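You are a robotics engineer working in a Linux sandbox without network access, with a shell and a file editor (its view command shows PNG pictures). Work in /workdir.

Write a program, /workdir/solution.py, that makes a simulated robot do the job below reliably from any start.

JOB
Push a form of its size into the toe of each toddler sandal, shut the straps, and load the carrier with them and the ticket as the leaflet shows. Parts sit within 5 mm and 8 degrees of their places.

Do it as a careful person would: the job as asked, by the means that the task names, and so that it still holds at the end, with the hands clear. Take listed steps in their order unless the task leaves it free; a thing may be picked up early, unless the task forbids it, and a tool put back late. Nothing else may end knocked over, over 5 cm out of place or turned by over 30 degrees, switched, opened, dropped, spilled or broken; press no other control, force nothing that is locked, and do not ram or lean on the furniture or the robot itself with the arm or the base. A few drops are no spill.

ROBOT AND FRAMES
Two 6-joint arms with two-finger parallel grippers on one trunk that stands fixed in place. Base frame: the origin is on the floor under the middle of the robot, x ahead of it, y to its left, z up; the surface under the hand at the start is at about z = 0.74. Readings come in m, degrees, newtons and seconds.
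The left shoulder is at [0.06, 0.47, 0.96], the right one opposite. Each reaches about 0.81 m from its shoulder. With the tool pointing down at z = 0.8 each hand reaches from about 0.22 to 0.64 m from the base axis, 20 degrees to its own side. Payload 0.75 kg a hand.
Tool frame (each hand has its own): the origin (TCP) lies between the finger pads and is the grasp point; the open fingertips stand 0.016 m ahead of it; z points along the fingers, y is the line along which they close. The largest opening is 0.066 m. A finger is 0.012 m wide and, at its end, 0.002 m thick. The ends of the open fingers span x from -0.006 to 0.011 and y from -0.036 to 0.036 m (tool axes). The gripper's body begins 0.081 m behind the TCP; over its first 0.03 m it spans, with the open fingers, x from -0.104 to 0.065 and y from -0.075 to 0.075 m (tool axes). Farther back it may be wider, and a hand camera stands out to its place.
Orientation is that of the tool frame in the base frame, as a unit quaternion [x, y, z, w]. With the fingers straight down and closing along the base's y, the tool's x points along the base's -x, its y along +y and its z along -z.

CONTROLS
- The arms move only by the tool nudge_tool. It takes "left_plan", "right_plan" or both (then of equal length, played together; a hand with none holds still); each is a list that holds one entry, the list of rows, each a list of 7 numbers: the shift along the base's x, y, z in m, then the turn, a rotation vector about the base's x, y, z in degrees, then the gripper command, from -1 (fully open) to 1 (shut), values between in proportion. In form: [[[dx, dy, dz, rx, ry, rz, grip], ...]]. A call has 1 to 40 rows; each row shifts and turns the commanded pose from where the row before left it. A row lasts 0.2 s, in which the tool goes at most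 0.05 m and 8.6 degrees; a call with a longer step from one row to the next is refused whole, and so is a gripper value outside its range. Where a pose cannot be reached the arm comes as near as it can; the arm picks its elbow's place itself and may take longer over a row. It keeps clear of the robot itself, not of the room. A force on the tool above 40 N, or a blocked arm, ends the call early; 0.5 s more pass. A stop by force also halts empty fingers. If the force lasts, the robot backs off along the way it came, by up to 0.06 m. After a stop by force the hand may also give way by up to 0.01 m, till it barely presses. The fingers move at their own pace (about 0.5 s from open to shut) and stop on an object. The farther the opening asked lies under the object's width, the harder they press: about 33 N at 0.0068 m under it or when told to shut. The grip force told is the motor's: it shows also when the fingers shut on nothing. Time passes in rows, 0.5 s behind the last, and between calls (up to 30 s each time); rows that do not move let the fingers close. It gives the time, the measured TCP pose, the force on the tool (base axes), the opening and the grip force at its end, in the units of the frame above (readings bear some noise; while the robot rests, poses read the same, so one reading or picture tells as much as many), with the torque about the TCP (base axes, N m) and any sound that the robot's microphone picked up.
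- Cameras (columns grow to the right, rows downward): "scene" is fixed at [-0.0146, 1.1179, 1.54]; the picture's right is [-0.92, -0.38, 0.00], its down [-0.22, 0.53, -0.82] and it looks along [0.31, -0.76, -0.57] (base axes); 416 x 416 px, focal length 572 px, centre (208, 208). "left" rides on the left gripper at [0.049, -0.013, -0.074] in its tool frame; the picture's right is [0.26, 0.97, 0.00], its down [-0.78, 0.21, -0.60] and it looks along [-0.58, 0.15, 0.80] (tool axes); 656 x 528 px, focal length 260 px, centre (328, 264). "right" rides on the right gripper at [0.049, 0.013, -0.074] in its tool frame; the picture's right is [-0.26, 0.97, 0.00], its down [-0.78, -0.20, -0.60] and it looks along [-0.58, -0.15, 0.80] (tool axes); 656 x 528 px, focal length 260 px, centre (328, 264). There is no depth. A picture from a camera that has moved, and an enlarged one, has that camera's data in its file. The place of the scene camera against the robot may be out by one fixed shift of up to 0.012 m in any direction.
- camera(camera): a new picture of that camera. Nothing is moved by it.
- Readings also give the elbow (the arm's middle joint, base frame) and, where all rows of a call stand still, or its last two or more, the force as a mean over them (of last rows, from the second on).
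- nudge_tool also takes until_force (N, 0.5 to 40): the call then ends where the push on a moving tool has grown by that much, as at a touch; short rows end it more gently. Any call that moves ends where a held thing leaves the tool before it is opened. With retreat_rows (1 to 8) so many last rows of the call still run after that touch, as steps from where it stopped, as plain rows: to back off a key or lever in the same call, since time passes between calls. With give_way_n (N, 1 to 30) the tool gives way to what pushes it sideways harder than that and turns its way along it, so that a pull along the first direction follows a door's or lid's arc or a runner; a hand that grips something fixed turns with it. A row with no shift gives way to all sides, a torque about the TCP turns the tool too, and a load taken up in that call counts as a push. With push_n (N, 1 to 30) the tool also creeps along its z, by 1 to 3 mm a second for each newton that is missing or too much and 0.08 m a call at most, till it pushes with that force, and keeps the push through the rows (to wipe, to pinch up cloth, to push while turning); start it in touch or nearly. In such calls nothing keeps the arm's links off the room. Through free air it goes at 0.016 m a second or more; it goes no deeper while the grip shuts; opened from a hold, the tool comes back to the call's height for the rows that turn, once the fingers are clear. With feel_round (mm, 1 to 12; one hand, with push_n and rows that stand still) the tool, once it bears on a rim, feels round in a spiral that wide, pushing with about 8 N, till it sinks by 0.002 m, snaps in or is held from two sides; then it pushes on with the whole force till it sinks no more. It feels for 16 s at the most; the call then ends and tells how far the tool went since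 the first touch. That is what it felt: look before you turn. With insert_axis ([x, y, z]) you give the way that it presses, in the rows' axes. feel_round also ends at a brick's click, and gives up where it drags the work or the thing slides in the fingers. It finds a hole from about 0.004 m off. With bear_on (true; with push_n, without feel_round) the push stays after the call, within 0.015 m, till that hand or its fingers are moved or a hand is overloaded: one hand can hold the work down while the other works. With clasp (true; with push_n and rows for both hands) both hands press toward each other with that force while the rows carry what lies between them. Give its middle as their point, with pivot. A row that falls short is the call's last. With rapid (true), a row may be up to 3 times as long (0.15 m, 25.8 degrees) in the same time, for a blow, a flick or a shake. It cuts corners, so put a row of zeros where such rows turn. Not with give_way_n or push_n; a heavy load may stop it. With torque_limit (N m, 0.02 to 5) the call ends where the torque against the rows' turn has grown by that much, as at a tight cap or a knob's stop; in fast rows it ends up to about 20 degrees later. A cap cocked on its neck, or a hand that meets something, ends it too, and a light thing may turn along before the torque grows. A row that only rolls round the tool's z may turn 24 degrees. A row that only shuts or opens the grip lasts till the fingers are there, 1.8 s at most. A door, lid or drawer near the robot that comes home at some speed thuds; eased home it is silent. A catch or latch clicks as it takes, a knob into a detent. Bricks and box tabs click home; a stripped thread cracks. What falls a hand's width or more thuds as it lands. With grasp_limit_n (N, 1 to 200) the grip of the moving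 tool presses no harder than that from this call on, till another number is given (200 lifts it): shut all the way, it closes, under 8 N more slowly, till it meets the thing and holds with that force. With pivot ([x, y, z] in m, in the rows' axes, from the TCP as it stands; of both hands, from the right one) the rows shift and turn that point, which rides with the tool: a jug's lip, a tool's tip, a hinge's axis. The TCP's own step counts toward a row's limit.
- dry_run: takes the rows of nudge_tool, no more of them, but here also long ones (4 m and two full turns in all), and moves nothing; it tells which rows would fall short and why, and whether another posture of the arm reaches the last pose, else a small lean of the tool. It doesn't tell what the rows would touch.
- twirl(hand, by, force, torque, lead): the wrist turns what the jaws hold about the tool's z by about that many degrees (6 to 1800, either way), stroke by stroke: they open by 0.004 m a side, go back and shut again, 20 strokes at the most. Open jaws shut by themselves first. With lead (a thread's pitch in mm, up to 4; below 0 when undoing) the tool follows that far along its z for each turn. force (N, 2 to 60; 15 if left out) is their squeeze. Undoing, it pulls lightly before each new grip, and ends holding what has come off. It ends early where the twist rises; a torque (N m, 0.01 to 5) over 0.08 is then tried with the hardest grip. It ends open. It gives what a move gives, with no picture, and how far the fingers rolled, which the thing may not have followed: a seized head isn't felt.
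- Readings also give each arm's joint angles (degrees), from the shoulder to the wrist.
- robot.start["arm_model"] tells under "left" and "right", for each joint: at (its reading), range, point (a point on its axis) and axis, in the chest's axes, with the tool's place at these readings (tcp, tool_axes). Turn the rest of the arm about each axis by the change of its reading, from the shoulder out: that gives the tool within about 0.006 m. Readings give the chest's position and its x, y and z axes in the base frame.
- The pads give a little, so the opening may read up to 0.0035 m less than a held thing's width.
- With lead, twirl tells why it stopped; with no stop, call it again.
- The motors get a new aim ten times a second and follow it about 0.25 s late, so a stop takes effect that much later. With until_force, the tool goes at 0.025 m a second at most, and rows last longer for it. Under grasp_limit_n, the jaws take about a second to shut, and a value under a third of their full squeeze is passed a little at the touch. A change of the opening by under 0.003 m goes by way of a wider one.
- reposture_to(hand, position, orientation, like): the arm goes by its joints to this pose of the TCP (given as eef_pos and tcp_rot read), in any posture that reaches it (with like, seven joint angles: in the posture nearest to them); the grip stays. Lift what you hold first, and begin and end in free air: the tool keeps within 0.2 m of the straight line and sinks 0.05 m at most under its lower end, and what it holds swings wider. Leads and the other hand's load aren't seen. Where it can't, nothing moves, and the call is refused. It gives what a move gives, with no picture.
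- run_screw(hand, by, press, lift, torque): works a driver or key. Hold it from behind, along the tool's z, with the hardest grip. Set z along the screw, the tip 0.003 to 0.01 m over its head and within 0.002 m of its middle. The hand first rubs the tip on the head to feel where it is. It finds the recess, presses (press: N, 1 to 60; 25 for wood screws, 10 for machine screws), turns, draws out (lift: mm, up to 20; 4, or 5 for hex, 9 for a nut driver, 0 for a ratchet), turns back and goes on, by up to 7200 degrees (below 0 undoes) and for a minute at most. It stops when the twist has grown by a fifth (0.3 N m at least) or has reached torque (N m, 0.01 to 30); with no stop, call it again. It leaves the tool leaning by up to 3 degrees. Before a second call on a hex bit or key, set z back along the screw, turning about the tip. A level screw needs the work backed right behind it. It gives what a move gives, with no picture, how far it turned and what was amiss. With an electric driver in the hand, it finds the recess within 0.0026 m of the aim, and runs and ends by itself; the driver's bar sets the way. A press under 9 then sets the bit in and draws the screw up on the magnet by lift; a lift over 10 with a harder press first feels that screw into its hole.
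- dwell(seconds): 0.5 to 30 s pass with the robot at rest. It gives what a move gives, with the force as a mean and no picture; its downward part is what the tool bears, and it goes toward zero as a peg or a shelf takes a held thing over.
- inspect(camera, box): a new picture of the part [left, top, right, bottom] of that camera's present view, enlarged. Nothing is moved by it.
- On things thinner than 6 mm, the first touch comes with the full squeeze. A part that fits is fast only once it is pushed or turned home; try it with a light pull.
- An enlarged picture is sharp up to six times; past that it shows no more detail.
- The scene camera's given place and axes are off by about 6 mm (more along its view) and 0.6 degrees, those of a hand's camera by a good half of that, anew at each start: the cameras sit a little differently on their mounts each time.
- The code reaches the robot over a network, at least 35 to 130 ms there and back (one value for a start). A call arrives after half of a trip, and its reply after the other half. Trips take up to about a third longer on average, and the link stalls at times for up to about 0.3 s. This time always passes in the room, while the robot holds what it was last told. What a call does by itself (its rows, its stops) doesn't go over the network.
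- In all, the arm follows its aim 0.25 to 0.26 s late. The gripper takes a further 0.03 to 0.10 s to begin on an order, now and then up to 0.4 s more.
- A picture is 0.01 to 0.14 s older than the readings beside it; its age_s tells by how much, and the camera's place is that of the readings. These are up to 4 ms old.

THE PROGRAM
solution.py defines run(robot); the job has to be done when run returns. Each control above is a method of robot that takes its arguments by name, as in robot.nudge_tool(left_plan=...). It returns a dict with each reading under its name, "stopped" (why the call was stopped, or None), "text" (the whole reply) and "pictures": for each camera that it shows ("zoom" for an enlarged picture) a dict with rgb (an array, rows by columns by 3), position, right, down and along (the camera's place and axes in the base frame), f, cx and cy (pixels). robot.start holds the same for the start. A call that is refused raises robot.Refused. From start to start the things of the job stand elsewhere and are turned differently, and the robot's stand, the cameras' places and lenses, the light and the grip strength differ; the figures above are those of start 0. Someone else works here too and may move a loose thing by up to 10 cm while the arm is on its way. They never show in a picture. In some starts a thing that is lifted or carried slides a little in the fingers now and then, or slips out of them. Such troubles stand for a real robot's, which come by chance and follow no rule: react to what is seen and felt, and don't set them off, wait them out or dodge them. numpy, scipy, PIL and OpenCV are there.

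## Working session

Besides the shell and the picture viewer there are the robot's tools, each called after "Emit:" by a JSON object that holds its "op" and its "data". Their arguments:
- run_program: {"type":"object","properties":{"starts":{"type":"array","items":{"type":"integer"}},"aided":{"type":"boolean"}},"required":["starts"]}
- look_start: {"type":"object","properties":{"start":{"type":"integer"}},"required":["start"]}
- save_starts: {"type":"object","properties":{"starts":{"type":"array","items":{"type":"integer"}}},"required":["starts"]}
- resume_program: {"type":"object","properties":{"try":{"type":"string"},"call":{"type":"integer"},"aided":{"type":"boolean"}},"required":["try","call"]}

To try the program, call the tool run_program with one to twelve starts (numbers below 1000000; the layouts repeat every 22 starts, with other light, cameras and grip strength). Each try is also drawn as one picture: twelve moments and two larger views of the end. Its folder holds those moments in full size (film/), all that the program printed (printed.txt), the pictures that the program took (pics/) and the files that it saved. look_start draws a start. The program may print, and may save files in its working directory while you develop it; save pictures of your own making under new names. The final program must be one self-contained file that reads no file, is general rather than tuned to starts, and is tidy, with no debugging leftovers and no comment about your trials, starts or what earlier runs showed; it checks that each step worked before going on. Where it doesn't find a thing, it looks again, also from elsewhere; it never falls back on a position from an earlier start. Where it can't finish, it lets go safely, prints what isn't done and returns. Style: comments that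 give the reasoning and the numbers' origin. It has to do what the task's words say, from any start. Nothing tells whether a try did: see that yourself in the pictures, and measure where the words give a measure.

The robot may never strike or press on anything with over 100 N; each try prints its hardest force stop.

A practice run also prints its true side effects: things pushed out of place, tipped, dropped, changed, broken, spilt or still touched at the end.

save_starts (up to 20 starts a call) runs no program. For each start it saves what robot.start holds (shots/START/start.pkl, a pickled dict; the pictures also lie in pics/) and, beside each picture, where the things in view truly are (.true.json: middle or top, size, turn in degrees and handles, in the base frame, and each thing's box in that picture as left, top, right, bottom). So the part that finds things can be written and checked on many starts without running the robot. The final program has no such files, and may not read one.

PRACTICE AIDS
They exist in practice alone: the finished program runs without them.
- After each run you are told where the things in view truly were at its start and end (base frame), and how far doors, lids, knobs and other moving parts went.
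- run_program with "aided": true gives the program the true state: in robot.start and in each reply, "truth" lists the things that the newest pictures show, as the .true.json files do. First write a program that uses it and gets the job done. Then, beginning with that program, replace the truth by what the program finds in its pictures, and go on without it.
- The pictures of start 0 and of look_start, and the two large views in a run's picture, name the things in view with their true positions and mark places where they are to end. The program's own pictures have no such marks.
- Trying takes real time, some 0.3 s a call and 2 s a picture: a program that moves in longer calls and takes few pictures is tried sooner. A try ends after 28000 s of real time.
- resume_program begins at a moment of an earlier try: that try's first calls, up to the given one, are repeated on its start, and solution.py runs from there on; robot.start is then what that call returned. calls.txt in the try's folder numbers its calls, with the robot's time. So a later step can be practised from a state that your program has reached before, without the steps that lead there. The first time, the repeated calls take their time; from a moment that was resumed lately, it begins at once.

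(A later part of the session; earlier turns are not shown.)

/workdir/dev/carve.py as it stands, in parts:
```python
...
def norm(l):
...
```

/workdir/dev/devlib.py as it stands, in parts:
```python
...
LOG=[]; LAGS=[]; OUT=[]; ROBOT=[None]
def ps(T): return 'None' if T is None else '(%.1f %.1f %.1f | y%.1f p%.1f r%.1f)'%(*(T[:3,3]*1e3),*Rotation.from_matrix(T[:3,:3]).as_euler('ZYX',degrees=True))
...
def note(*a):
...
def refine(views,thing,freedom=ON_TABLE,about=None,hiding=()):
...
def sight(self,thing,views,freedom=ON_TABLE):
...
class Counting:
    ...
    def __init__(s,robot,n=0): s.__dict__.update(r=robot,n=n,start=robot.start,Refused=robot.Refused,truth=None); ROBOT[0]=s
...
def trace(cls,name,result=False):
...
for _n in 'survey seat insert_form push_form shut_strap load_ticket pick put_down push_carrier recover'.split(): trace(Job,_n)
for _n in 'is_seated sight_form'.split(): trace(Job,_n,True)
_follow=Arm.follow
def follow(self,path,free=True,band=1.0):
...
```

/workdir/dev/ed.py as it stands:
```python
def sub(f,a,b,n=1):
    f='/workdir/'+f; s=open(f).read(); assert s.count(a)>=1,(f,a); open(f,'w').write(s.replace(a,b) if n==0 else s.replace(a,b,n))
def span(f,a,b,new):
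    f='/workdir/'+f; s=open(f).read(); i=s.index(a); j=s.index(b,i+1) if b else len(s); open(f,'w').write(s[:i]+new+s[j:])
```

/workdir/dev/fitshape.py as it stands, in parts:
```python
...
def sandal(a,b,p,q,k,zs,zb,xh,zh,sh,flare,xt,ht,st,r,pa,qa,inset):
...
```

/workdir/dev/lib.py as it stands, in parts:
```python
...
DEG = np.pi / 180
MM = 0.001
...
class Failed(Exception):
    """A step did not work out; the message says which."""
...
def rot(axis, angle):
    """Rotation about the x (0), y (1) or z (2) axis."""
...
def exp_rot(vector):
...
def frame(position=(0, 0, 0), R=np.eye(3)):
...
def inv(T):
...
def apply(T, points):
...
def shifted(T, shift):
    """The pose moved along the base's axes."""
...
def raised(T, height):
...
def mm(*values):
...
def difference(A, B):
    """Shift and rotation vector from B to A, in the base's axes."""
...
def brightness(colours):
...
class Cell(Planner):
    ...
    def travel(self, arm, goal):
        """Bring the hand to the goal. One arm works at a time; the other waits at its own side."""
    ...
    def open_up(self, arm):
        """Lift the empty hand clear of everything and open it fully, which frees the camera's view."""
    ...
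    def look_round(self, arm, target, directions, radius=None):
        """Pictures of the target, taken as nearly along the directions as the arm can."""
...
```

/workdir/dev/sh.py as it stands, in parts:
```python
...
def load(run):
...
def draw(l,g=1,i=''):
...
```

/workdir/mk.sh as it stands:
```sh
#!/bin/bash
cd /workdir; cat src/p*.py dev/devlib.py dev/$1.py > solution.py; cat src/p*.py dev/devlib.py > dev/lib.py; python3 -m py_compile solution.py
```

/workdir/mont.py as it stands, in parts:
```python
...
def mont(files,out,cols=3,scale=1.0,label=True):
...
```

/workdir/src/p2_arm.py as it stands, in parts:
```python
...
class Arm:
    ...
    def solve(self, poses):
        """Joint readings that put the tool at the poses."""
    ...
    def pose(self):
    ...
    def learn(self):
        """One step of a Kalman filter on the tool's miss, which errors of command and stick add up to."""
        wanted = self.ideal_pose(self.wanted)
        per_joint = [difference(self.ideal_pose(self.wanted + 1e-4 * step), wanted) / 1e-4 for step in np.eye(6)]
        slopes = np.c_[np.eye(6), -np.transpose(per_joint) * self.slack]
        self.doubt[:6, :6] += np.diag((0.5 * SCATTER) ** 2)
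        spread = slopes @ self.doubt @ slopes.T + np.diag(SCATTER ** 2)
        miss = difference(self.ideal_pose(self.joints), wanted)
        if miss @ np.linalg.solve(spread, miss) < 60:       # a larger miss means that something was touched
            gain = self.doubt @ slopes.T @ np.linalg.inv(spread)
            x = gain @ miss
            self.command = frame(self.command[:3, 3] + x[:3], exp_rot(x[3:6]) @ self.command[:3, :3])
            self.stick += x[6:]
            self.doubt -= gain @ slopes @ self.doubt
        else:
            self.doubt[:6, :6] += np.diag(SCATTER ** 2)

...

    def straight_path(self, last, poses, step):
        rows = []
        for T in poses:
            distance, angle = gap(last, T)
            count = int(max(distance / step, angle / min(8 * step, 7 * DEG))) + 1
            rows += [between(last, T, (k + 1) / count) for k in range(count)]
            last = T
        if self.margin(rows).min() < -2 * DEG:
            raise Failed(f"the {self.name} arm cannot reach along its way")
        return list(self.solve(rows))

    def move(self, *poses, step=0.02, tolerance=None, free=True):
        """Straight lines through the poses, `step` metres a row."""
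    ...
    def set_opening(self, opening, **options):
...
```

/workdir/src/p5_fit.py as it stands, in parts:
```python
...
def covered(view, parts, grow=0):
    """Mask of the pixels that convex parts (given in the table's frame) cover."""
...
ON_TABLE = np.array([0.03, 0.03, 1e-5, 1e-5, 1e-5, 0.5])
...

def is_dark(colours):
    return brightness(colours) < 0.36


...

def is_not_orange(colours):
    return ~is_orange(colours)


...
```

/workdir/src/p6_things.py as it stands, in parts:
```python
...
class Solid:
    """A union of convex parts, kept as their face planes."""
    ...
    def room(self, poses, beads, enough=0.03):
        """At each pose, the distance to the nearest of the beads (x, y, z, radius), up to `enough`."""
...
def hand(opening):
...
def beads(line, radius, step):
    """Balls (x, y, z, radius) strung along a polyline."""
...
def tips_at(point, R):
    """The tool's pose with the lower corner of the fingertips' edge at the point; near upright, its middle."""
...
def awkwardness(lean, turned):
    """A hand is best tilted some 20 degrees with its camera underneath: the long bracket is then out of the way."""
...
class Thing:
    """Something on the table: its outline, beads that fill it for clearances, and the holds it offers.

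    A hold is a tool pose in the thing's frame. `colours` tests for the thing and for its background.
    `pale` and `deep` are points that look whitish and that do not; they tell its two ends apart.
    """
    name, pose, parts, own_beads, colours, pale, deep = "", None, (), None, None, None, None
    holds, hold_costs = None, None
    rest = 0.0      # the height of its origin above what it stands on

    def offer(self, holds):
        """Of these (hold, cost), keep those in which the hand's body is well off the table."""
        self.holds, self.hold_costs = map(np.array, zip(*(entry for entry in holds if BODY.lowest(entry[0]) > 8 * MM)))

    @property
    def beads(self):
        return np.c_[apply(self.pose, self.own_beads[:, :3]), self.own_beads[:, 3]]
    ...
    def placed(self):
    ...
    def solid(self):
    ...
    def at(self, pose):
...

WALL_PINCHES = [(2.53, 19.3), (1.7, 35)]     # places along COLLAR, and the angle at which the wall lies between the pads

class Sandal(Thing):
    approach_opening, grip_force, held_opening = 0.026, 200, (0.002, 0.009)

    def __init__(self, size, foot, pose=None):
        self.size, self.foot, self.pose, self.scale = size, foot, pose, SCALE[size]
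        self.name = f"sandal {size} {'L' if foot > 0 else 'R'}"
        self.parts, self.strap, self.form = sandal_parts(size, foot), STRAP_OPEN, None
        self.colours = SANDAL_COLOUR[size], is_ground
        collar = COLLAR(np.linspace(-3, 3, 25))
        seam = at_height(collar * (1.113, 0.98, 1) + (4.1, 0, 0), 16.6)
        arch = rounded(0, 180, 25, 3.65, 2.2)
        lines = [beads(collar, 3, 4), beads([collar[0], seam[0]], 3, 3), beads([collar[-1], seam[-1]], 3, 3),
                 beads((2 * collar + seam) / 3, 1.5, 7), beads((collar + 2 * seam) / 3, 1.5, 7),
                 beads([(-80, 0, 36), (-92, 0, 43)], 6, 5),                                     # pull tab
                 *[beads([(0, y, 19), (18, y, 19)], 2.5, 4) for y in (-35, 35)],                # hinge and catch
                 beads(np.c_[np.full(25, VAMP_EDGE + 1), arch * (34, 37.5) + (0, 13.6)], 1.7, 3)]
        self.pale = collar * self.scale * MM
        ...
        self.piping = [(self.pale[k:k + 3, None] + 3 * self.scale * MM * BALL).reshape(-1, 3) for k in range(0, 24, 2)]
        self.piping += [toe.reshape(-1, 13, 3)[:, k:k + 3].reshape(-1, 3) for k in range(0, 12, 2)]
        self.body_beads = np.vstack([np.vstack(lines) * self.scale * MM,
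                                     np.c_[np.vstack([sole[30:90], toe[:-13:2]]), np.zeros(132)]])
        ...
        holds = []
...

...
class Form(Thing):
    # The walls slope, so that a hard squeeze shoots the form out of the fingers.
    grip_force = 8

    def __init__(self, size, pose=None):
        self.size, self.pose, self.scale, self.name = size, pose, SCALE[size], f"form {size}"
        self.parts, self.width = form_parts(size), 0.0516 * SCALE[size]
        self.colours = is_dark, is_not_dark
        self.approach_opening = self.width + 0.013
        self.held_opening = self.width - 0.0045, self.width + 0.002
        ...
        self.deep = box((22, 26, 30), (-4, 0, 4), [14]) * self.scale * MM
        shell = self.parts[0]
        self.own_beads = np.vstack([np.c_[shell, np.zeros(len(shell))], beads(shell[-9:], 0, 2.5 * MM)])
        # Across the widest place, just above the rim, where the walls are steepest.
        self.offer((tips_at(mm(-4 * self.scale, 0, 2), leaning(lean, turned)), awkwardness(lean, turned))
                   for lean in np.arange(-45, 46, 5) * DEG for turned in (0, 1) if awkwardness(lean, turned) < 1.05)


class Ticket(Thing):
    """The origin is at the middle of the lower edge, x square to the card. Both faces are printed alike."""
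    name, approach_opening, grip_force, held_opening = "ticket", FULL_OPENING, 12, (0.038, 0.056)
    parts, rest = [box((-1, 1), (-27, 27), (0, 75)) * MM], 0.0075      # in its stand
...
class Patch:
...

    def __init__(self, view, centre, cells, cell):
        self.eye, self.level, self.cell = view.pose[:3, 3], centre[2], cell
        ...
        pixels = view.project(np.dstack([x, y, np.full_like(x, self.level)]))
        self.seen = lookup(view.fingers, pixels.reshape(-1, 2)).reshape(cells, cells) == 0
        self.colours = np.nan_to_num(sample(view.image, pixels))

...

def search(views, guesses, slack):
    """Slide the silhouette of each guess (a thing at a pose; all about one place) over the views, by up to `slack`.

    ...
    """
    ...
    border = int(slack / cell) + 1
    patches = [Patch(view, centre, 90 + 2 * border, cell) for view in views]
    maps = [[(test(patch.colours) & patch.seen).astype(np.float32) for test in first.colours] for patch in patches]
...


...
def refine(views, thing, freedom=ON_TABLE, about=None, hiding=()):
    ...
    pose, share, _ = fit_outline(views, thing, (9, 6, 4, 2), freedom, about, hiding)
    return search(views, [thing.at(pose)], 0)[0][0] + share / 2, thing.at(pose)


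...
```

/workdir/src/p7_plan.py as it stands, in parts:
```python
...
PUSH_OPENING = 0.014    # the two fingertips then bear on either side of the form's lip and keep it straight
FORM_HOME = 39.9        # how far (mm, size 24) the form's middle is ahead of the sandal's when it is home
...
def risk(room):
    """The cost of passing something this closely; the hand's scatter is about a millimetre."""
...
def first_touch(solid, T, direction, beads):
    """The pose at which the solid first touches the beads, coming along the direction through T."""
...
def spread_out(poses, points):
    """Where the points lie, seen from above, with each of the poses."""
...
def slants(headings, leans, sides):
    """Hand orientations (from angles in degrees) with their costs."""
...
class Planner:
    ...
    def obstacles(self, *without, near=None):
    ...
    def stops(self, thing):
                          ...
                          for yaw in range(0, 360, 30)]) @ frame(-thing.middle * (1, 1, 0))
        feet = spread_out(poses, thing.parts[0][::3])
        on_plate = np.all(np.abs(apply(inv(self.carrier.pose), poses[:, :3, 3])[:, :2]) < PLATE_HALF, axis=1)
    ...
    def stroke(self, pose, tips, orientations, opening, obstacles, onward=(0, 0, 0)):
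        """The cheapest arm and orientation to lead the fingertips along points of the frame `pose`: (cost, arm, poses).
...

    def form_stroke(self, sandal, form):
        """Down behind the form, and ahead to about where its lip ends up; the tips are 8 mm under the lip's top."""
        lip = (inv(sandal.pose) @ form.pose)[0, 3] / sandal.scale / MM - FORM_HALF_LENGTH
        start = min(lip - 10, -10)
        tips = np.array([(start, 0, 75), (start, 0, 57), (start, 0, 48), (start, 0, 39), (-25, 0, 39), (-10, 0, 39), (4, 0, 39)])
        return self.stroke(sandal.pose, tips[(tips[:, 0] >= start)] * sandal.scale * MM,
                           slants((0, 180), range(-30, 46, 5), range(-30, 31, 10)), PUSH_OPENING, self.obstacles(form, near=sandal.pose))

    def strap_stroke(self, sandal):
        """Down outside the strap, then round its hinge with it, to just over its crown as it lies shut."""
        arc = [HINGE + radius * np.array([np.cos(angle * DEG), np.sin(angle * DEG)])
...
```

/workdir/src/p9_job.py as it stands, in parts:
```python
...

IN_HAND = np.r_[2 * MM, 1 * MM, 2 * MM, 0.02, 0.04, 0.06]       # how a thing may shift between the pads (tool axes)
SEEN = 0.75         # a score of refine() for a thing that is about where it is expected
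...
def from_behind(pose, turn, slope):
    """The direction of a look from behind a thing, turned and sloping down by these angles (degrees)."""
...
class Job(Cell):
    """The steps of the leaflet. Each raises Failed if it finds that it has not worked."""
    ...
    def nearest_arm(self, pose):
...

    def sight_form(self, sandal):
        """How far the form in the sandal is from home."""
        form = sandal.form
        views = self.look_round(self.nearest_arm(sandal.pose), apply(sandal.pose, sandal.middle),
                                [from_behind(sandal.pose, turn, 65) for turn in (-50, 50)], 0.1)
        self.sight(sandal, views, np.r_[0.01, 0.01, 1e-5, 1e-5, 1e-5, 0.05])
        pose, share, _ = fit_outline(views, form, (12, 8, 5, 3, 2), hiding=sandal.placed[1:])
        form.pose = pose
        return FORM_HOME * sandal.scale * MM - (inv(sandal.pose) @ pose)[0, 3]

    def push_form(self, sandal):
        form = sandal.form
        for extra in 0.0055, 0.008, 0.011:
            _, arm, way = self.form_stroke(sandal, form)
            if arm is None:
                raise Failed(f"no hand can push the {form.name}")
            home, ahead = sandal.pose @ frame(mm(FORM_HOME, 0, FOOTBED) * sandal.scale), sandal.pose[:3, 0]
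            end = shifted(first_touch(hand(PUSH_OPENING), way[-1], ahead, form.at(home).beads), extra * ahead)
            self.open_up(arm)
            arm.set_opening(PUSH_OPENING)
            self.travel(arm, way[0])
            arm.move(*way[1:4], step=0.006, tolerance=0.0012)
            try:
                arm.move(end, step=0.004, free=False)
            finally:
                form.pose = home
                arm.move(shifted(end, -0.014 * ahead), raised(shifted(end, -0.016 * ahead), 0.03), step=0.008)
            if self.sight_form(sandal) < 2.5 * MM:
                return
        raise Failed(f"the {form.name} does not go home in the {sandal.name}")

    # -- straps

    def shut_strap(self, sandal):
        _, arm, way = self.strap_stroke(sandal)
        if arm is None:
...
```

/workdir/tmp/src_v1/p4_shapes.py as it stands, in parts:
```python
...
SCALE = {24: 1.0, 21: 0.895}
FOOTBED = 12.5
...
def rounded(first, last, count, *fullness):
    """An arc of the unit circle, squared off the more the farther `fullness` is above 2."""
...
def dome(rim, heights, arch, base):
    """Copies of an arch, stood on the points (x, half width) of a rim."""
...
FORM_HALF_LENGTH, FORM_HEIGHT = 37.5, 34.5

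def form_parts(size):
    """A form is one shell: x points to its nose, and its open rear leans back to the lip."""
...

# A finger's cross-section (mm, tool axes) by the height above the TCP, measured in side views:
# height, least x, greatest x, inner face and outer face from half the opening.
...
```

View /workdir/tmp/m.png

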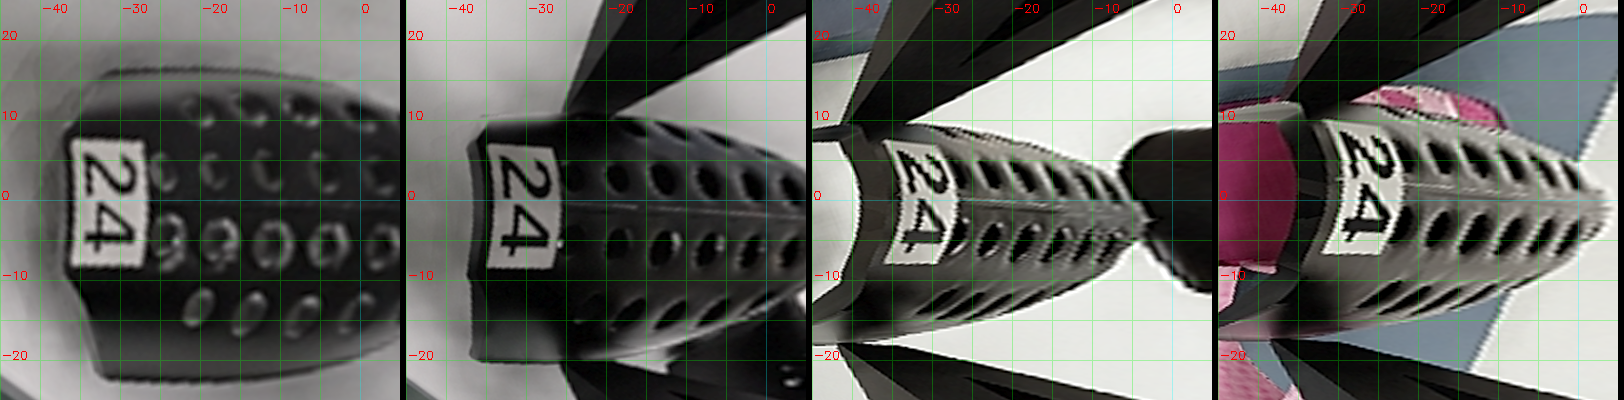

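```bash
cd /workdir && python3 - <<'E'
import sys; sys.path.insert(0,'dev')
from ed import *
f='src/p2_arm.py'
span(f,"        if miss @ np.linalg.solve(spread, miss) < 60","    def straight_path",'''        # A miss of over three standard deviations is likelier a touch, so it counts the less the larger it is.
        spread *= max(miss @ np.linalg.solve(spread, miss) / 9, 1)
        gain = self.doubt @ slopes.T @ np.linalg.inv(spread)
        x = gain @ miss
        self.command = frame(self.command[:3, 3] + x[:3], exp_rot(x[3:6]) @ self.command[:3, :3])
        self.stick += x[6:]
        self.doubt -= gain @ slopes @ self.doubt

    def settle(self, tolerance):
        """Close in on the goal until the tool is within the tolerance; its height counts half."""
        last = np.zeros(3)
        for _ in range(4):
            miss = difference(self.pose, self.goal)
            if np.linalg.norm(miss * (1, 1, 0.5, 0.05, 0.05, 0.1)) < tolerance:
                break
            # In free air no miss is this large, or stays: pushing on would lean on something.
            if np.linalg.norm(miss[:3]) > 0.008 or miss[:3] @ last > 0.0037 ** 2:
                raise Failed(f"something is in the way of the {self.name} hand")
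            self.follow([self.wanted], band=0.75)       # a joint that is led across its whole band overshoots
            last = miss[:3]

''')
f='src/p4_shapes.py'
span(f,"def form_parts(size):","# A finger's",'''def strips(shell, width):
    """A shell, given as arches one behind the other, cut lengthwise into convex parts."""
    return [shell[:, k:k + width + 1].reshape(-1, 3) for k in range(0, shell.shape[1] - 1, width)]


def form_shell(size):
    """x points to the form's nose; its open rear leans back to the lip."""
    nose = rounded(0, 90, 12, 2.2)
    arch = np.array([(1, 0), (0.61, 0.65), (0.48, 0.85), (0.31, 0.96), (0, 1)])
    arch = np.r_[arch, arch[-2::-1] * (-1, 1)]
    front = dome(nose * (43.5, 25.6) - (6, 0), (29.4 - 6.6 * nose[:, 0]) * nose[:, 1] ** 0.62, arch, 0)
    rear = np.c_[-20.4 - 17.1 * arch[:, 1], arch * (25.6, FORM_HEIGHT)]
    return np.vstack([front, rear]).reshape(-1, len(arch), 3) * SCALE[size] * MM


FORM_LABEL = np.array([(x, y, z - 0.022 * y * y) for x, z in [(-36.3, 34.5), (-26.6, 33)] for y in (-8, -4, 0, 4, 8)])


''')
f='src/p5_fit.py'
span(f,"def is_dark(colours):","def is_not_orange",'''def is_black(colours, most=0.36):
    return (brightness(colours) < most) & (np.ptp(colours, axis=-1) < 0.075)


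def is_glossy_black(colours):
    return is_black(colours, 0.6)


def is_not_black(colours):
    return ~is_black(colours, 0.4)


''')
f='src/p6_things.py'
sub(f,"        self.piping += [toe.reshape(-1, 13, 3)[:, k:k + 3].reshape(-1, 3) for k in range(0, 12, 2)]\n","        self.piping += strips(toe.reshape(-1, 13, 3), 2)\n")
sub(f,"[(2.53, 19.3), (1.7, 35)]","[(2.62, 15), (1.7, 33)]")
sub(f,'''        self.parts, self.width = form_parts(size), 0.0516 * SCALE[size]
        self.colours = is_dark, is_not_dark
''','''        shell = form_shell(size)
        self.parts, self.width = strips(shell, 2), 0.0516 * self.scale
        self.solid = Solid([shell.reshape(-1, 3)])
''')
sub(f,"    grip_force = 8\n","    grip_force, colours = 8, (is_black, is_not_black)\n")
sub(f,'''        shell = self.parts[0]
        self.own_beads = np.vstack([np.c_[shell, np.zeros(len(shell))], beads(shell[-9:], 0, 2.5 * MM)])
''','''        self.own_beads = np.vstack([np.c_[self.solid.corners, np.zeros(len(self.solid.corners))], beads(shell[-1], 0, 2.5 * MM)])
''')
sub(f,'''if awkwardness(lean, turned) < 1.05)
''','''if awkwardness(lean, turned) < 1.05)

    @property
    def outlines(self):
        return [(self.parts, (is_glossy_black, is_not_black)), ([FORM_LABEL * self.scale * MM], (is_pale, is_glossy_black))]
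''')
sub(f,"    def __init__(self, view, centre, cells, cell):","    def __init__(self, view, centre, cells, cell, hiding):")
sub(f,".reshape(cells, cells) == 0\n",".reshape(cells, cells) + covered(self, hiding) == 0\n")
sub(f,"def search(views, guesses, slack):","def search(views, guesses, slack, hiding=()):")
sub(f,"90 + 2 * border, cell)","90 + 2 * border, cell, hiding)")
sub(f,"return search(views, [thing.at(pose)], 0)[0][0] + share / 2","return search(views, [thing.at(pose)], 0, hiding)[0][0] + share / 2")
f='src/p7_plan.py'
sub(f,"feet = spread_out(poses, thing.parts[0][::3])","feet = spread_out(poses, thing.solid.corners[ConvexHull(thing.solid.corners[:, :2]).vertices])")
span(f,"    def form_stroke(","    def strap_stroke",'''    def form_stroke(self, sandal, form):
        """Down behind the form, and ahead to about where its lip ends up; the tips are 8 mm under the lip's top."""
        lip = apply(inv(sandal.pose) @ form.pose, mm(-FORM_HALF_LENGTH, 0, 0) * sandal.scale) / sandal.scale / MM
        start = min(lip[0], -8) - 13 / sandal.scale
        tips = [(start, lip[1], z) for z in (75, 57, 48, 39)] + [(x, 0, 39) for x in (-25, -10, 4) if x > start]
        orientations = [(R, cost + risk(hand(PUSH_OPENING).room(sandal.pose @ tips_at(mm(*tips[3]) * sandal.scale, R), form.beads) - 2 * MM))
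                        for R, cost in slants((0, 180), range(-30, 46, 5), range(-30, 31, 10))]
        return self.stroke(sandal.pose, np.array(tips) * sandal.scale * MM, orientations, PUSH_OPENING, self.obstacles(form, near=sandal.pose))

''')
f='src/p9_job.py'
span(f,"    def sight_form(","    # -- straps",'''    def sight_form(self, sandal):
        """Find where the form lies in the sandal, and return how far it is from home."""
        views = self.look_round(self.nearest_arm(sandal.pose), apply(sandal.pose, sandal.middle),
                                [from_behind(sandal.pose, turn, 72) for turn in (-50, 50)], 0.1)
        self.sight(sandal, views, np.r_[0.01, 0.01, 1e-5, 1e-5, 1e-5, 0.05])
        hiding = sandal.placed[1:]
        guesses = [sandal.form.at(sandal.pose @ frame(mm(x, 0, FOOTBED) * sandal.scale, rot(2, turn * DEG)))
                   for x in range(-20, 41, 10) for turn in range(-20, 21, 10)]
        score, form = max((refine(views, guess, hiding=hiding) for _, guess in search(views, guesses, 0.006, hiding)[:5]),
                          key=lambda entry: entry[0])
        if score < SEEN:
            raise Failed(f"the {form.name} is not to be seen in the {sandal.name}")
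        sandal.form.pose = form.pose
        return FORM_HOME * sandal.scale * MM - (inv(sandal.pose) @ form.pose)[0, 3]

    def push_form(self, sandal):
        form, extra = sandal.form, 0.0055
        for _ in range(4):
            if self.sight_form(sandal) < 2.5 * MM:
                return
            _, arm, way = self.form_stroke(sandal, form)
            if arm is None:
                raise Failed(f"no hand can push the {form.name}")
            home, ahead = sandal.pose @ frame(mm(FORM_HOME, 0, FOOTBED) * sandal.scale), sandal.pose[:3, 0]
            end = shifted(first_touch(hand(PUSH_OPENING), way[-1], ahead, form.at(home).beads), extra * ahead)
            self.open_up(arm)
            arm.set_opening(PUSH_OPENING)
            self.travel(arm, way[0])
            arm.move(*way[1:4], step=0.006, tolerance=0.0018)
            arm.move(end, step=0.004, free=False)
            arm.move(shifted(end, -0.012 * ahead), raised(shifted(end, -0.014 * ahead), 0.03), step=0.008)
            extra += 0.002
        raise Failed(f"the {form.name} does not go home in the {sandal.name}")

''')
f='dev/devlib.py'
sub(f,"for _n in 'is_seated sight_form'.split()","""_sf=Job.sight_form
def sight_form(self,s):
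    try: return _sf(self,s)
    finally:
        if len(_last)>2:
            sc,p,hiding=max(_last[2:],key=lambda e:e[0]); T=[t for t in self.robot.truth or [] if 'toe form' in t['name'] and np.linalg.norm(np.subtract(t['centre'],s.pose[:3,3]))<.08]
            S=[t for t in self.robot.truth or [] if t['name'].endswith('toddler sandal') and np.linalg.norm(np.subtract(t['centre'],s.pose[:3,3]))<.05]
            tr=''
            if T and S: d=rot(2,-(S[0]['yaw']+90)*DEG)@np.subtract(T[0]['centre'],S[0]['centre'])*1e3; tr='true (%.1f %.1f %.1f) y%d tilt %d'%(d[0]-7*s.scale,d[1],d[2],T[0]['yaw']-S[0]['yaw'],T[0]['tilt'])
            note('   form',ps(inv(s.pose)@p),'score',*['%.2f'%e[0] for e in _last[2:]],tr)
            for l in LOG[-2:]: l.setdefault('ov',[]).extend(apply(p,q) for q in s.form.parts); l.setdefault('fits',[]).append((s.form.name,p,(p,sc,0),hiding,ON_TABLE,None,len(LOG)-1,'form'))
Job.sight_form=sight_form
for _n in 'is_seated'.split()""")
E
./mk.sh e12; cd dev; export OMP_NUM_THREADS=1; REFIT=1 python3 off.py 027_start8 32 49 50 58 59 31
```

```text
32 form 24 (286.2 128.9 771.4 | y-54.3 p-0.4 r0.3) (285.1 128.9 771.5 | y-54.3 p-1.4 r0.3) 0.62 0.28
49 form 24 (342.6 -52.2 740.0 | y103.5 p-0.0 r0.0) (343.1 -51.7 740.0 | y104.1 p-0.0 r0.0) 0.71 0.33
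50 form 24 (339.6 -75.8 770.3 | y-30.0 p0.1 r-0.4) (339.2 -76.8 770.5 | y-19.6 p-0.4 r-3.6) 0.66 0.29
58 form 24 (339.7 -75.3 769.1 | y-30.0 p-0.1 r-0.1) (338.4 -74.4 769.1 | y-22.9 p0.3 r-2.0) 0.51 0.28
59 form 24 (340.0 -75.0 740.0 | y-30.0 p0.0 r0.0) (340.3 -75.4 740.0 | y-23.1 p0.0 r-0.0) 0.59 0.30
31 form 24 (284.0 128.8 740.0 | y-53.2 p0.0 r0.0) (284.7 129.1 740.0 | y-54.2 p0.0 r0.0) 0.78 0.31
```

View /workdir/tmp/m.png

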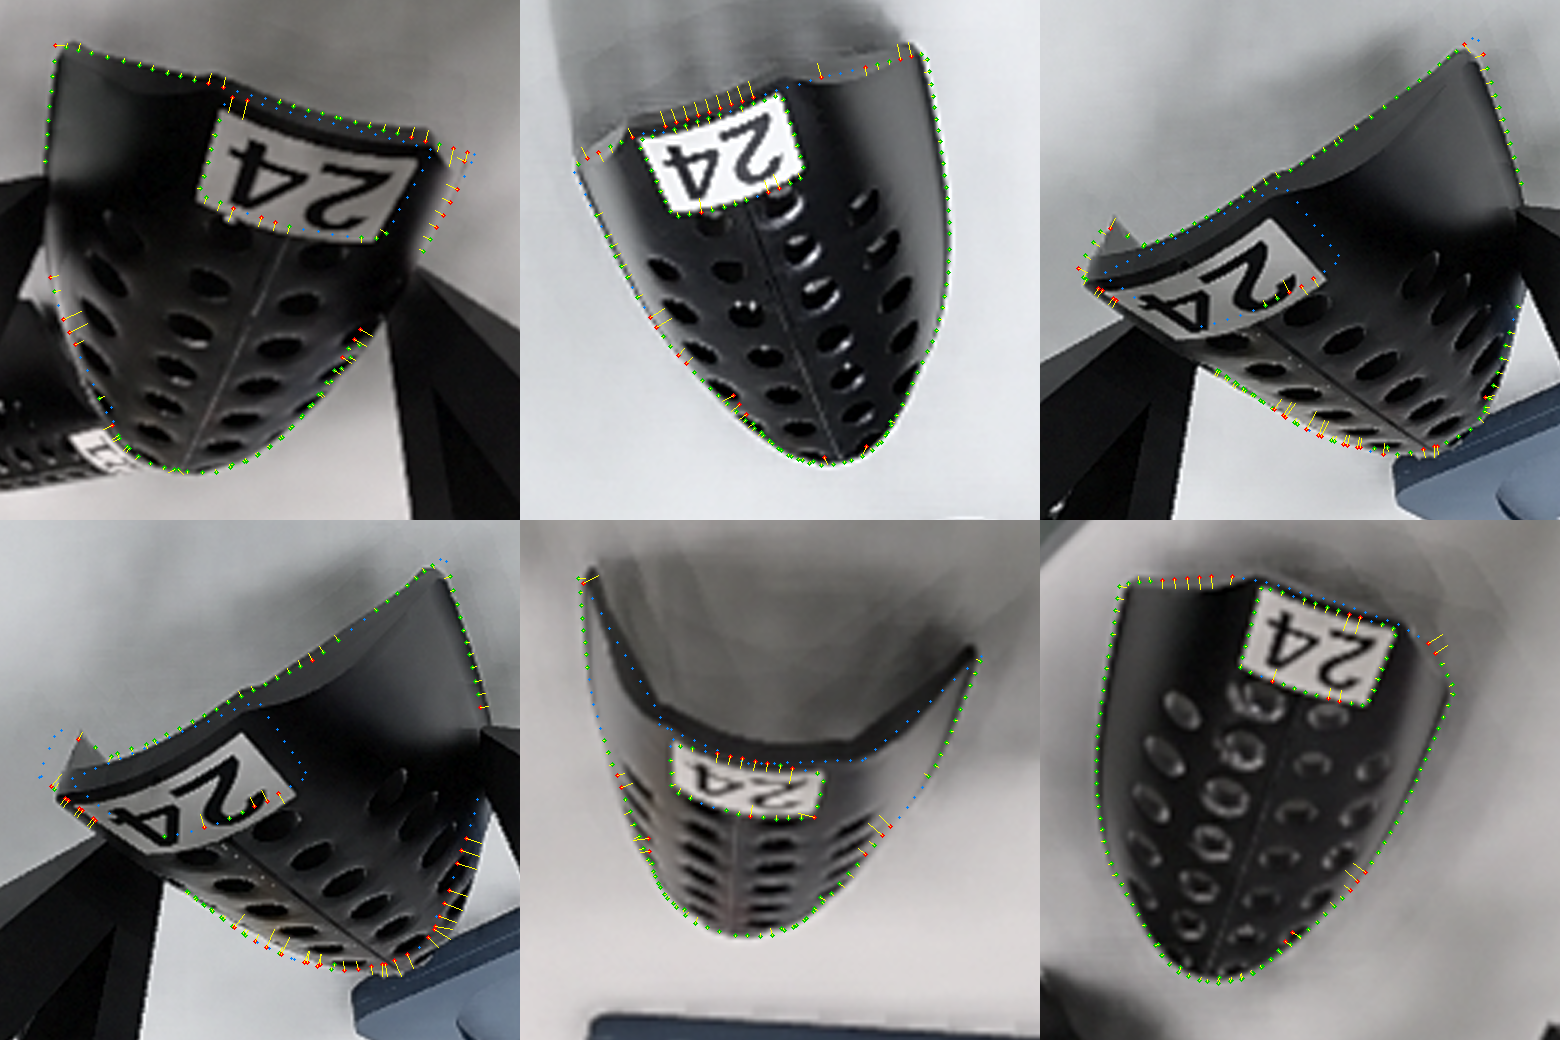

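```bash
cd /workdir && python3 - <<'E'
import sys; sys.path.insert(0,'dev')
from ed import *
f='src/p4_shapes.py'
sub(f,"    return np.vstack([front, rear]).reshape","    return np.vstack([front, rear * (1, 0.91, 0.93), rear]).reshape")
sub(f,'its open rear leans back to the lip."""','its open rear, 2.4 mm thick, leans back to the lip."""')
f='src/p6_things.py'
sub(f,"    rest = 0.0 ","    play = np.r_[3 * MM, 1 * MM, 3 * MM, 0.06, 0.15, 0.1]       # how it may shift and turn between the pads (tool axes)\n    rest = 0.0 ")
sub(f,"0.026, 200, (0.002, 0.009)\n","0.026, 200, (0.002, 0.009)\n    play = np.r_[2 * MM, 1 * MM, 2 * MM, 0.02, 0.04, 0.06]\n")
f='src/p9_job.py'
span(f,"IN_HAND =","SEEN =","")
sub(f,"IN_HAND","self.held.play")
sub('dev/off.py',"IN_HAND","th.play")
E
./mk.sh e12; cat > tr.sh <<'E'
#!/bin/bash
# tr.sh RUN [from-call]
awk -v n=${2:-0} -F/ '$1+0>=n' /workdir/runs/$1/trace.txt | sed -n '/CHECKPOINT/,$p' | grep -vE "grip 0.00|CHECKP|push_carrier None|survey$|recover$|lag (open_up|park|survey|sight_form|examine|pick<fetch|let_go|move<pick)|track_carrier<(examine|survey) carrier d .-?0\.. -?0" | cut -c1-140 | sed -e 's/ | / /g; s/-0\.0\b/0/g; s/\b0\.0\b/0/g; s/ p0 r0//; s/  */ /g'
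E
chmod +x tr.sh
```

```text
(no output)
```

Emit:
{"op": "run_program", "data": {"starts": [8,10], "aided": true}}

```text
start 8: the program ran to its end; ended at 516 s after 167 calls; force stops 0; side effects: none; picture: runs/028_start8/film.png
truly, at the start (base frame, m): sandal carrier middle [0.529, 0.026, 0.754], turned -88.0 degrees; pink left toddler sandal middle [0.36, -0.358, 0.77], turned -102.0 degrees; large toe form middle [0.312, 0.182, 0.757], turned -159.0 degrees; pink right toddler sandal middle [0.604, 0.385, 0.77], turned 19.0 degrees; large toe form middle [0.344, -0.052, 0.757], turned 15.0 degrees; yellow left toddler sandal middle [0.529, -0.352, 0.767], turned 17.0 degrees; small toe form middle [0.311, 0.048, 0.756], turned 176.0 degrees; yellow right toddler sandal middle [0.408, 0.395, 0.767], turned -174.0 degrees; small toe form middle [0.359, -0.205, 0.756], turned 21.0 degrees; lot ticket middle [0.689, -0.251, 0.785], turned -125.0 degrees; pink left toddler sandal strap middle [0.362, -0.424, 0.797], turned to 95.1 degrees (shut 0.0, open 125.0); yellow left toddler sandal strap middle [0.58, -0.322, 0.791], turned to 95.0 degrees (shut 0.0, open 125.0); yellow right toddler sandal strap middle [0.465, 0.387, 0.79], turned to 95.1 degrees (shut 0.0, open 125.0)
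truly, at the end (base frame, m): sandal carrier middle [0.529, 0.026, 0.754], turned -89.0 degrees; pink left toddler sandal middle [0.506, 0.183, 0.778], turned -88.0 degrees; large toe form middle [0.553, 0.184, 0.779], turned -89.0 degrees; pink right toddler sandal middle [0.604, 0.385, 0.77], turned 19.0 degrees; large toe form middle [0.344, -0.052, 0.757], turned 15.0 degrees; yellow left toddler sandal middle [0.529, -0.352, 0.767], turned 17.0 degrees; small toe form middle [0.311, 0.048, 0.756], turned 176.0 degrees; yellow right toddler sandal middle [0.408, 0.395, 0.767], turned -174.0 degrees; lot ticket middle [0.689, -0.251, 0.785], turned -125.0 degrees; yellow left toddler sandal strap middle [0.58, -0.322, 0.791], turned to 95.0 degrees (shut 0.0, open 125.0); yellow right toddler sandal strap middle [0.465, 0.387, 0.79], turned to 95.1 degrees (shut 0.0, open 125.0); pink right toddler sandal strap middle [0.539, 0.378, 0.796], turned to 95.1 degrees (shut 0.0, open 125.0)
truly, parts that move: pink left toddler sandal strap turns from 0 (shut) to 125 (open) degrees: 95.1 at the start, 95.1 to 96.9 on the way, 96.9 at the end; yellow left toddler sandal strap turns from 0 (shut) to 125 (open) degrees: 95 at the start, 95 to 95 on the way, 95 at the end; yellow right toddler sandal strap turns from 0 (shut) to 125 (open) degrees: 95.1 at the start, 95.1 to 95.1 on the way, 95.1 at the end; pink right toddler sandal strap turns from 0 (shut) to 125 (open) degrees: 95.1 at the start, 95.1 to 95.1 on the way, 95.1 at the end
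the form 24 is not to be seen in the sandal 24 L; looking again
the form 24 is not to be seen in the sandal 24 L; looking again
FAILED Failed('giving up')
calls 167 pics 45 cpu 33

start 10: the program ran to its end; ended at 633 s after 196 calls; force stops 0; side effects: none; picture: runs/028_start10/film.png
truly, at the start (base frame, m): sandal carrier middle [0.511, 0.13, 0.754], turned -90.0 degrees; pink left toddler sandal middle [0.38, -0.233, 0.77], turned -31.0 degrees; large toe form middle [0.345, 0.327, 0.757], turned 169.0 degrees; pink right toddler sandal middle [0.538, 0.462, 0.77], turned 79.0 degrees; large toe form middle [0.308, 0.059, 0.757], turned 0.0 degrees; yellow left toddler sandal middle [0.526, -0.249, 0.767], turned 6.0 degrees; small toe form middle [0.326, 0.166, 0.756], turned -53.0 degrees; yellow right toddler sandal middle [0.324, 0.512, 0.767], turned -121.0 degrees; small toe form middle [0.289, -0.05, 0.756], turned 23.0 degrees; lot ticket middle [0.649, -0.228, 0.785], turned -109.0 degrees; pink right toddler sandal strap middle [0.511, 0.403, 0.796], turned to 95.1 degrees (shut 0.0, open 125.0); yellow right toddler sandal strap middle [0.365, 0.554, 0.79], turned to 95.1 degrees (shut 0.0, open 125.0); pink left toddler sandal strap middle [0.442, -0.252, 0.797], turned to 95.1 degrees (shut 0.0, open 125.0); yellow left toddler sandal strap middle [0.581, -0.229, 0.791], turned to 95.1 degrees (shut 0.0, open 125.0)
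truly, at the end (base frame, m): sandal carrier middle [0.512, 0.13, 0.754], turned -90.0 degrees; pink left toddler sandal middle [0.495, 0.287, 0.778], turned -90.0 degrees; large toe form middle [0.542, 0.282, 0.779], turned -104.0 degrees; pink right toddler sandal middle [0.538, 0.462, 0.77], turned 79.0 degrees; large toe form middle [0.308, 0.059, 0.757], turned 0.0 degrees; yellow left toddler sandal middle [0.526, -0.249, 0.767], turned 6.0 degrees; small toe form middle [0.326, 0.166, 0.756], turned -53.0 degrees; yellow right toddler sandal middle [0.324, 0.512, 0.767], turned -121.0 degrees; small toe form middle [0.289, -0.05, 0.756], turned 23.0 degrees; lot ticket middle [0.649, -0.228, 0.785], turned -109.0 degrees; yellow right toddler sandal strap middle [0.365, 0.554, 0.79], turned to 95.1 degrees (shut 0.0, open 125.0); yellow left toddler sandal strap middle [0.581, -0.229, 0.791], turned to 95.1 degrees (shut 0.0, open 125.0); pink right toddler sandal strap middle [0.511, 0.403, 0.796], turned to 95.1 degrees (shut 0.0, open 125.0); ticket stand middle [0.649, -0.228, 0.752], turned -109.0 degrees; pink left toddler sandal strap middle [0.51, 0.223, 0.804], turned to 96.9 degrees (shut 0.0, open 125.0)
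truly, parts that move: pink right toddler sandal strap turns from 0 (shut) to 125 (open) degrees: 95.1 at the start, 95.1 to 95.1 on the way, 95.1 at the end; yellow right toddler sandal strap turns from 0 (shut) to 125 (open) degrees: 95.1 at the start, 95.1 to 95.1 on the way, 95.1 at the end; pink left toddler sandal strap turns from 0 (shut) to 125 (open) degrees: 95.1 at the start, 95.1 to 96.9 on the way, 96.9 at the end; yellow left toddler sandal strap turns from 0 (shut) to 125 (open) degrees: 95.1 at the start, 95.1 to 95.1 on the way, 95.1 at the end
the form 24 is not to be seen in the sandal 24 L; looking again
the form 24 is not to be seen in the sandal 24 L; looking again
FAILED Failed('giving up')
calls 196 pics 57 cpu 33
```

```bash
cd /workdir && ./tr.sh 028_start8 | head -42; ./tr.sh 028_start10 | grep -E " form |lag push|lag ins"; cd dev; OMP_NUM_THREADS=1 python3 - <<'E'
from off import *
S=[]
for run in '028_start8','028_start10':
    L=load(run)['log']; I=[i for i,l in enumerate(L) if l['tag'].startswith('sight_form')][:4]; S+=[draw(L[i],.8,i) for i in I]
mont(S,'/workdir/tmp/m.png',4,.65)
E
```

```text
 51/ 17 seat sandal 24 L
 51/ 17 pick right sandal 24 L (-45.1 31.1 45.1 y-165.0 p10.0 r-180.0)
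 53/ 18 sight pick sandal 24 L d (-0.8 0.6 0 y0.8.0) score 1.26 1.26
 60/ 18 put_down right (490.8 -75.4 752.0 y-30.0 p0.0 r0.0)
 63/ 19 fit sight_held<put_down sandal 24 L d (0.9 1.5 0.1 y0.9 p0.3 r0.4) share 0.76 len 0.42
 65/ 19 lag move<put_down [1.3 1.2 4.3] [ 0. -0.3 -0.2] op 0.0035
 69/ 19 lag put_down<fetch [-0.2 0.8 3.4] [0. 0.1 0.2] op 0.0035
 71/ 19 pick left sandal 24 L (-46.3 30.7 45.1 y-165.0 p20.0 r-180.0)
 76/ 20 sight pick sandal 24 L d (0.1 1.2 0 y1.6.0) score 1.23 1.23
 81/ 20 put_down left (511.8 182.7 747.0 y1.5 p0.0 r0.0)
 83/ 21 fit sight_held<put_down sandal 24 L d (0.8 -0.6 1.9 y-0.9 p-1.0 r0.5) share 0.60 len 0.40
 86/ 21 lag put_down<seat [-0.6 0.6 3.3] [-0.3 -0.4 0.3] op 0.0036
 95/ 23 sight examine sandal 24 L d (0.2 0.9 1.6 y0.7 p-0.3 r1.2) score 1.52 1.52
 95/ 23 off (-1.3 1.0 1.6 y1.0 p-0.3 r1.2)
 95/ 23 is_seated sandal 24 L -> True
 95/ 23 insert_form sandal 24 L
 95/ 23 pick left form 24 (-0.4 0 19.5 y180.0 p15.0 r180.0)
 98/ 24 sight pick form 24 d (0.1 0.2 0 y-0.1 p0.0 r0.0) score 1.23 1.23
 104/ 24 grip 0.0491
 105/ 24 grip 0.0491
 105/ 24 grip 0.0491
 106/ 25 fit sight_held<insert_form form 24 d (-0.4 -0.3 0.1 y-1.1.5) share 0.90 len 0.29
 107/ 25 grip 0.0491
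 108/ 26 fit sight_held<insert_form form 24 d (-0.2 0.1 0 y0.3 p0.3 r0.1) share 0.82 len 0.29
 108/ 26 sight insert_form sandal 24 L d (-0.8 0.1 0 y0.5) score 1.11 1.11
 114/ 26 lag insert_form<persist [-1.5 0.2 -0.4] [-0.1 -0.1 -0. ] op 0.049
 114/ 26 grip 0.049
 116/ 26 push_form sandal 24 L
 122/ 28 sight sight_form sandal 24 L d (0.2 0.3 0 y-0.2.0) score 1.53 1.53
 122/ 28 form (-9.0 -2.4 12.5 y-3.9.0) score 1.41 1.42 1.42 1.41 1.41 true (-9.1 -1.9 1.0) y-5 tilt 0
 126/ 28 lag push_form<persist [-2.4 -1.9 0.5] [-0.1 -0. 0. ] op 0.0141
 133/ 30 sight sight_form sandal 24 L d (0.4 -0.2 0 y-0.2.0) score 1.49 1.49
 133/ 30 form (41.1 -2.7 12.5 y-3.3 p0.0 r0.0) score 0.42 0.44 0.43 0.40 0.42 true (40.0 -0.6 1.0) y-1 tilt 0
 148/ 36 push_form sandal 24 L
 153/ 38 sight sight_form sandal 24 L d (0.8 -0.2 0 y-0.2.0) score 1.50 1.50
 153/ 38 form (41.2 -2.3 12.5 y-2.5 p0.0 r0.0) score 0.59 0.57 0.45 0.44 0.55 true (40.0 -0.6 1.0) y-1 tilt 0
 167/ 44 Traceback (most recent call last):
 File "solution.py", line 2104, in run
 j.persist(*step,tries=2)
 ~~~~~~~~~^^^^^^^^^^^^^^^
 File "solution.py", line 1979, in persist
 raise Failed("giving up")
 111/ 29 pick left form 24 (-2.0 0 19.8 y180.0 p20.0 r180.0)
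 114/ 30 sight pick form 24 d (0.1 -0.8 0 y-0.2.0) score 1.18 1.15
 120/ 31 fit sight_held<insert_form form 24 d (-0.5 -0.3 0.4 y-1.2 p0.3 r0.2) share 0.81 len 0.28
 122/ 32 fit sight_held<insert_form form 24 d (0.4 0.2 -0.2 y0.2 p-0.2 r0.7) share 0.70 len 0.29
 127/ 32 lag insert_form<persist [0.5 0. 0.6] [-0.3 -0.1 0.2] op 0.0502
 135/ 34 form (-9.9 -3.9 12.5 y-5.9.0) score 1.36 1.36 1.36 1.36 1.36 true (-10.0 -5.0 1.0) y-6 tilt 0
 139/ 34 lag push_form<persist [-0.6 -0.2 0.7] [0. 0.4 0.1] op 0.0141
 146/ 36 form (41.0 -6.1 12.5 y-16.2 p0.0 r0.0) score 0.51 0.51 0.54 0.52 0.54 true (40.0 -5.0 1.0) y-14 tilt 0
 182/ 50 form (41.0 -5.8 12.5 y-15.4 p0.0 r0.0) score 0.62 0.55 0.40 0.54 0.54 true (40.0 -5.0 1.0) y-14 tilt 0
```

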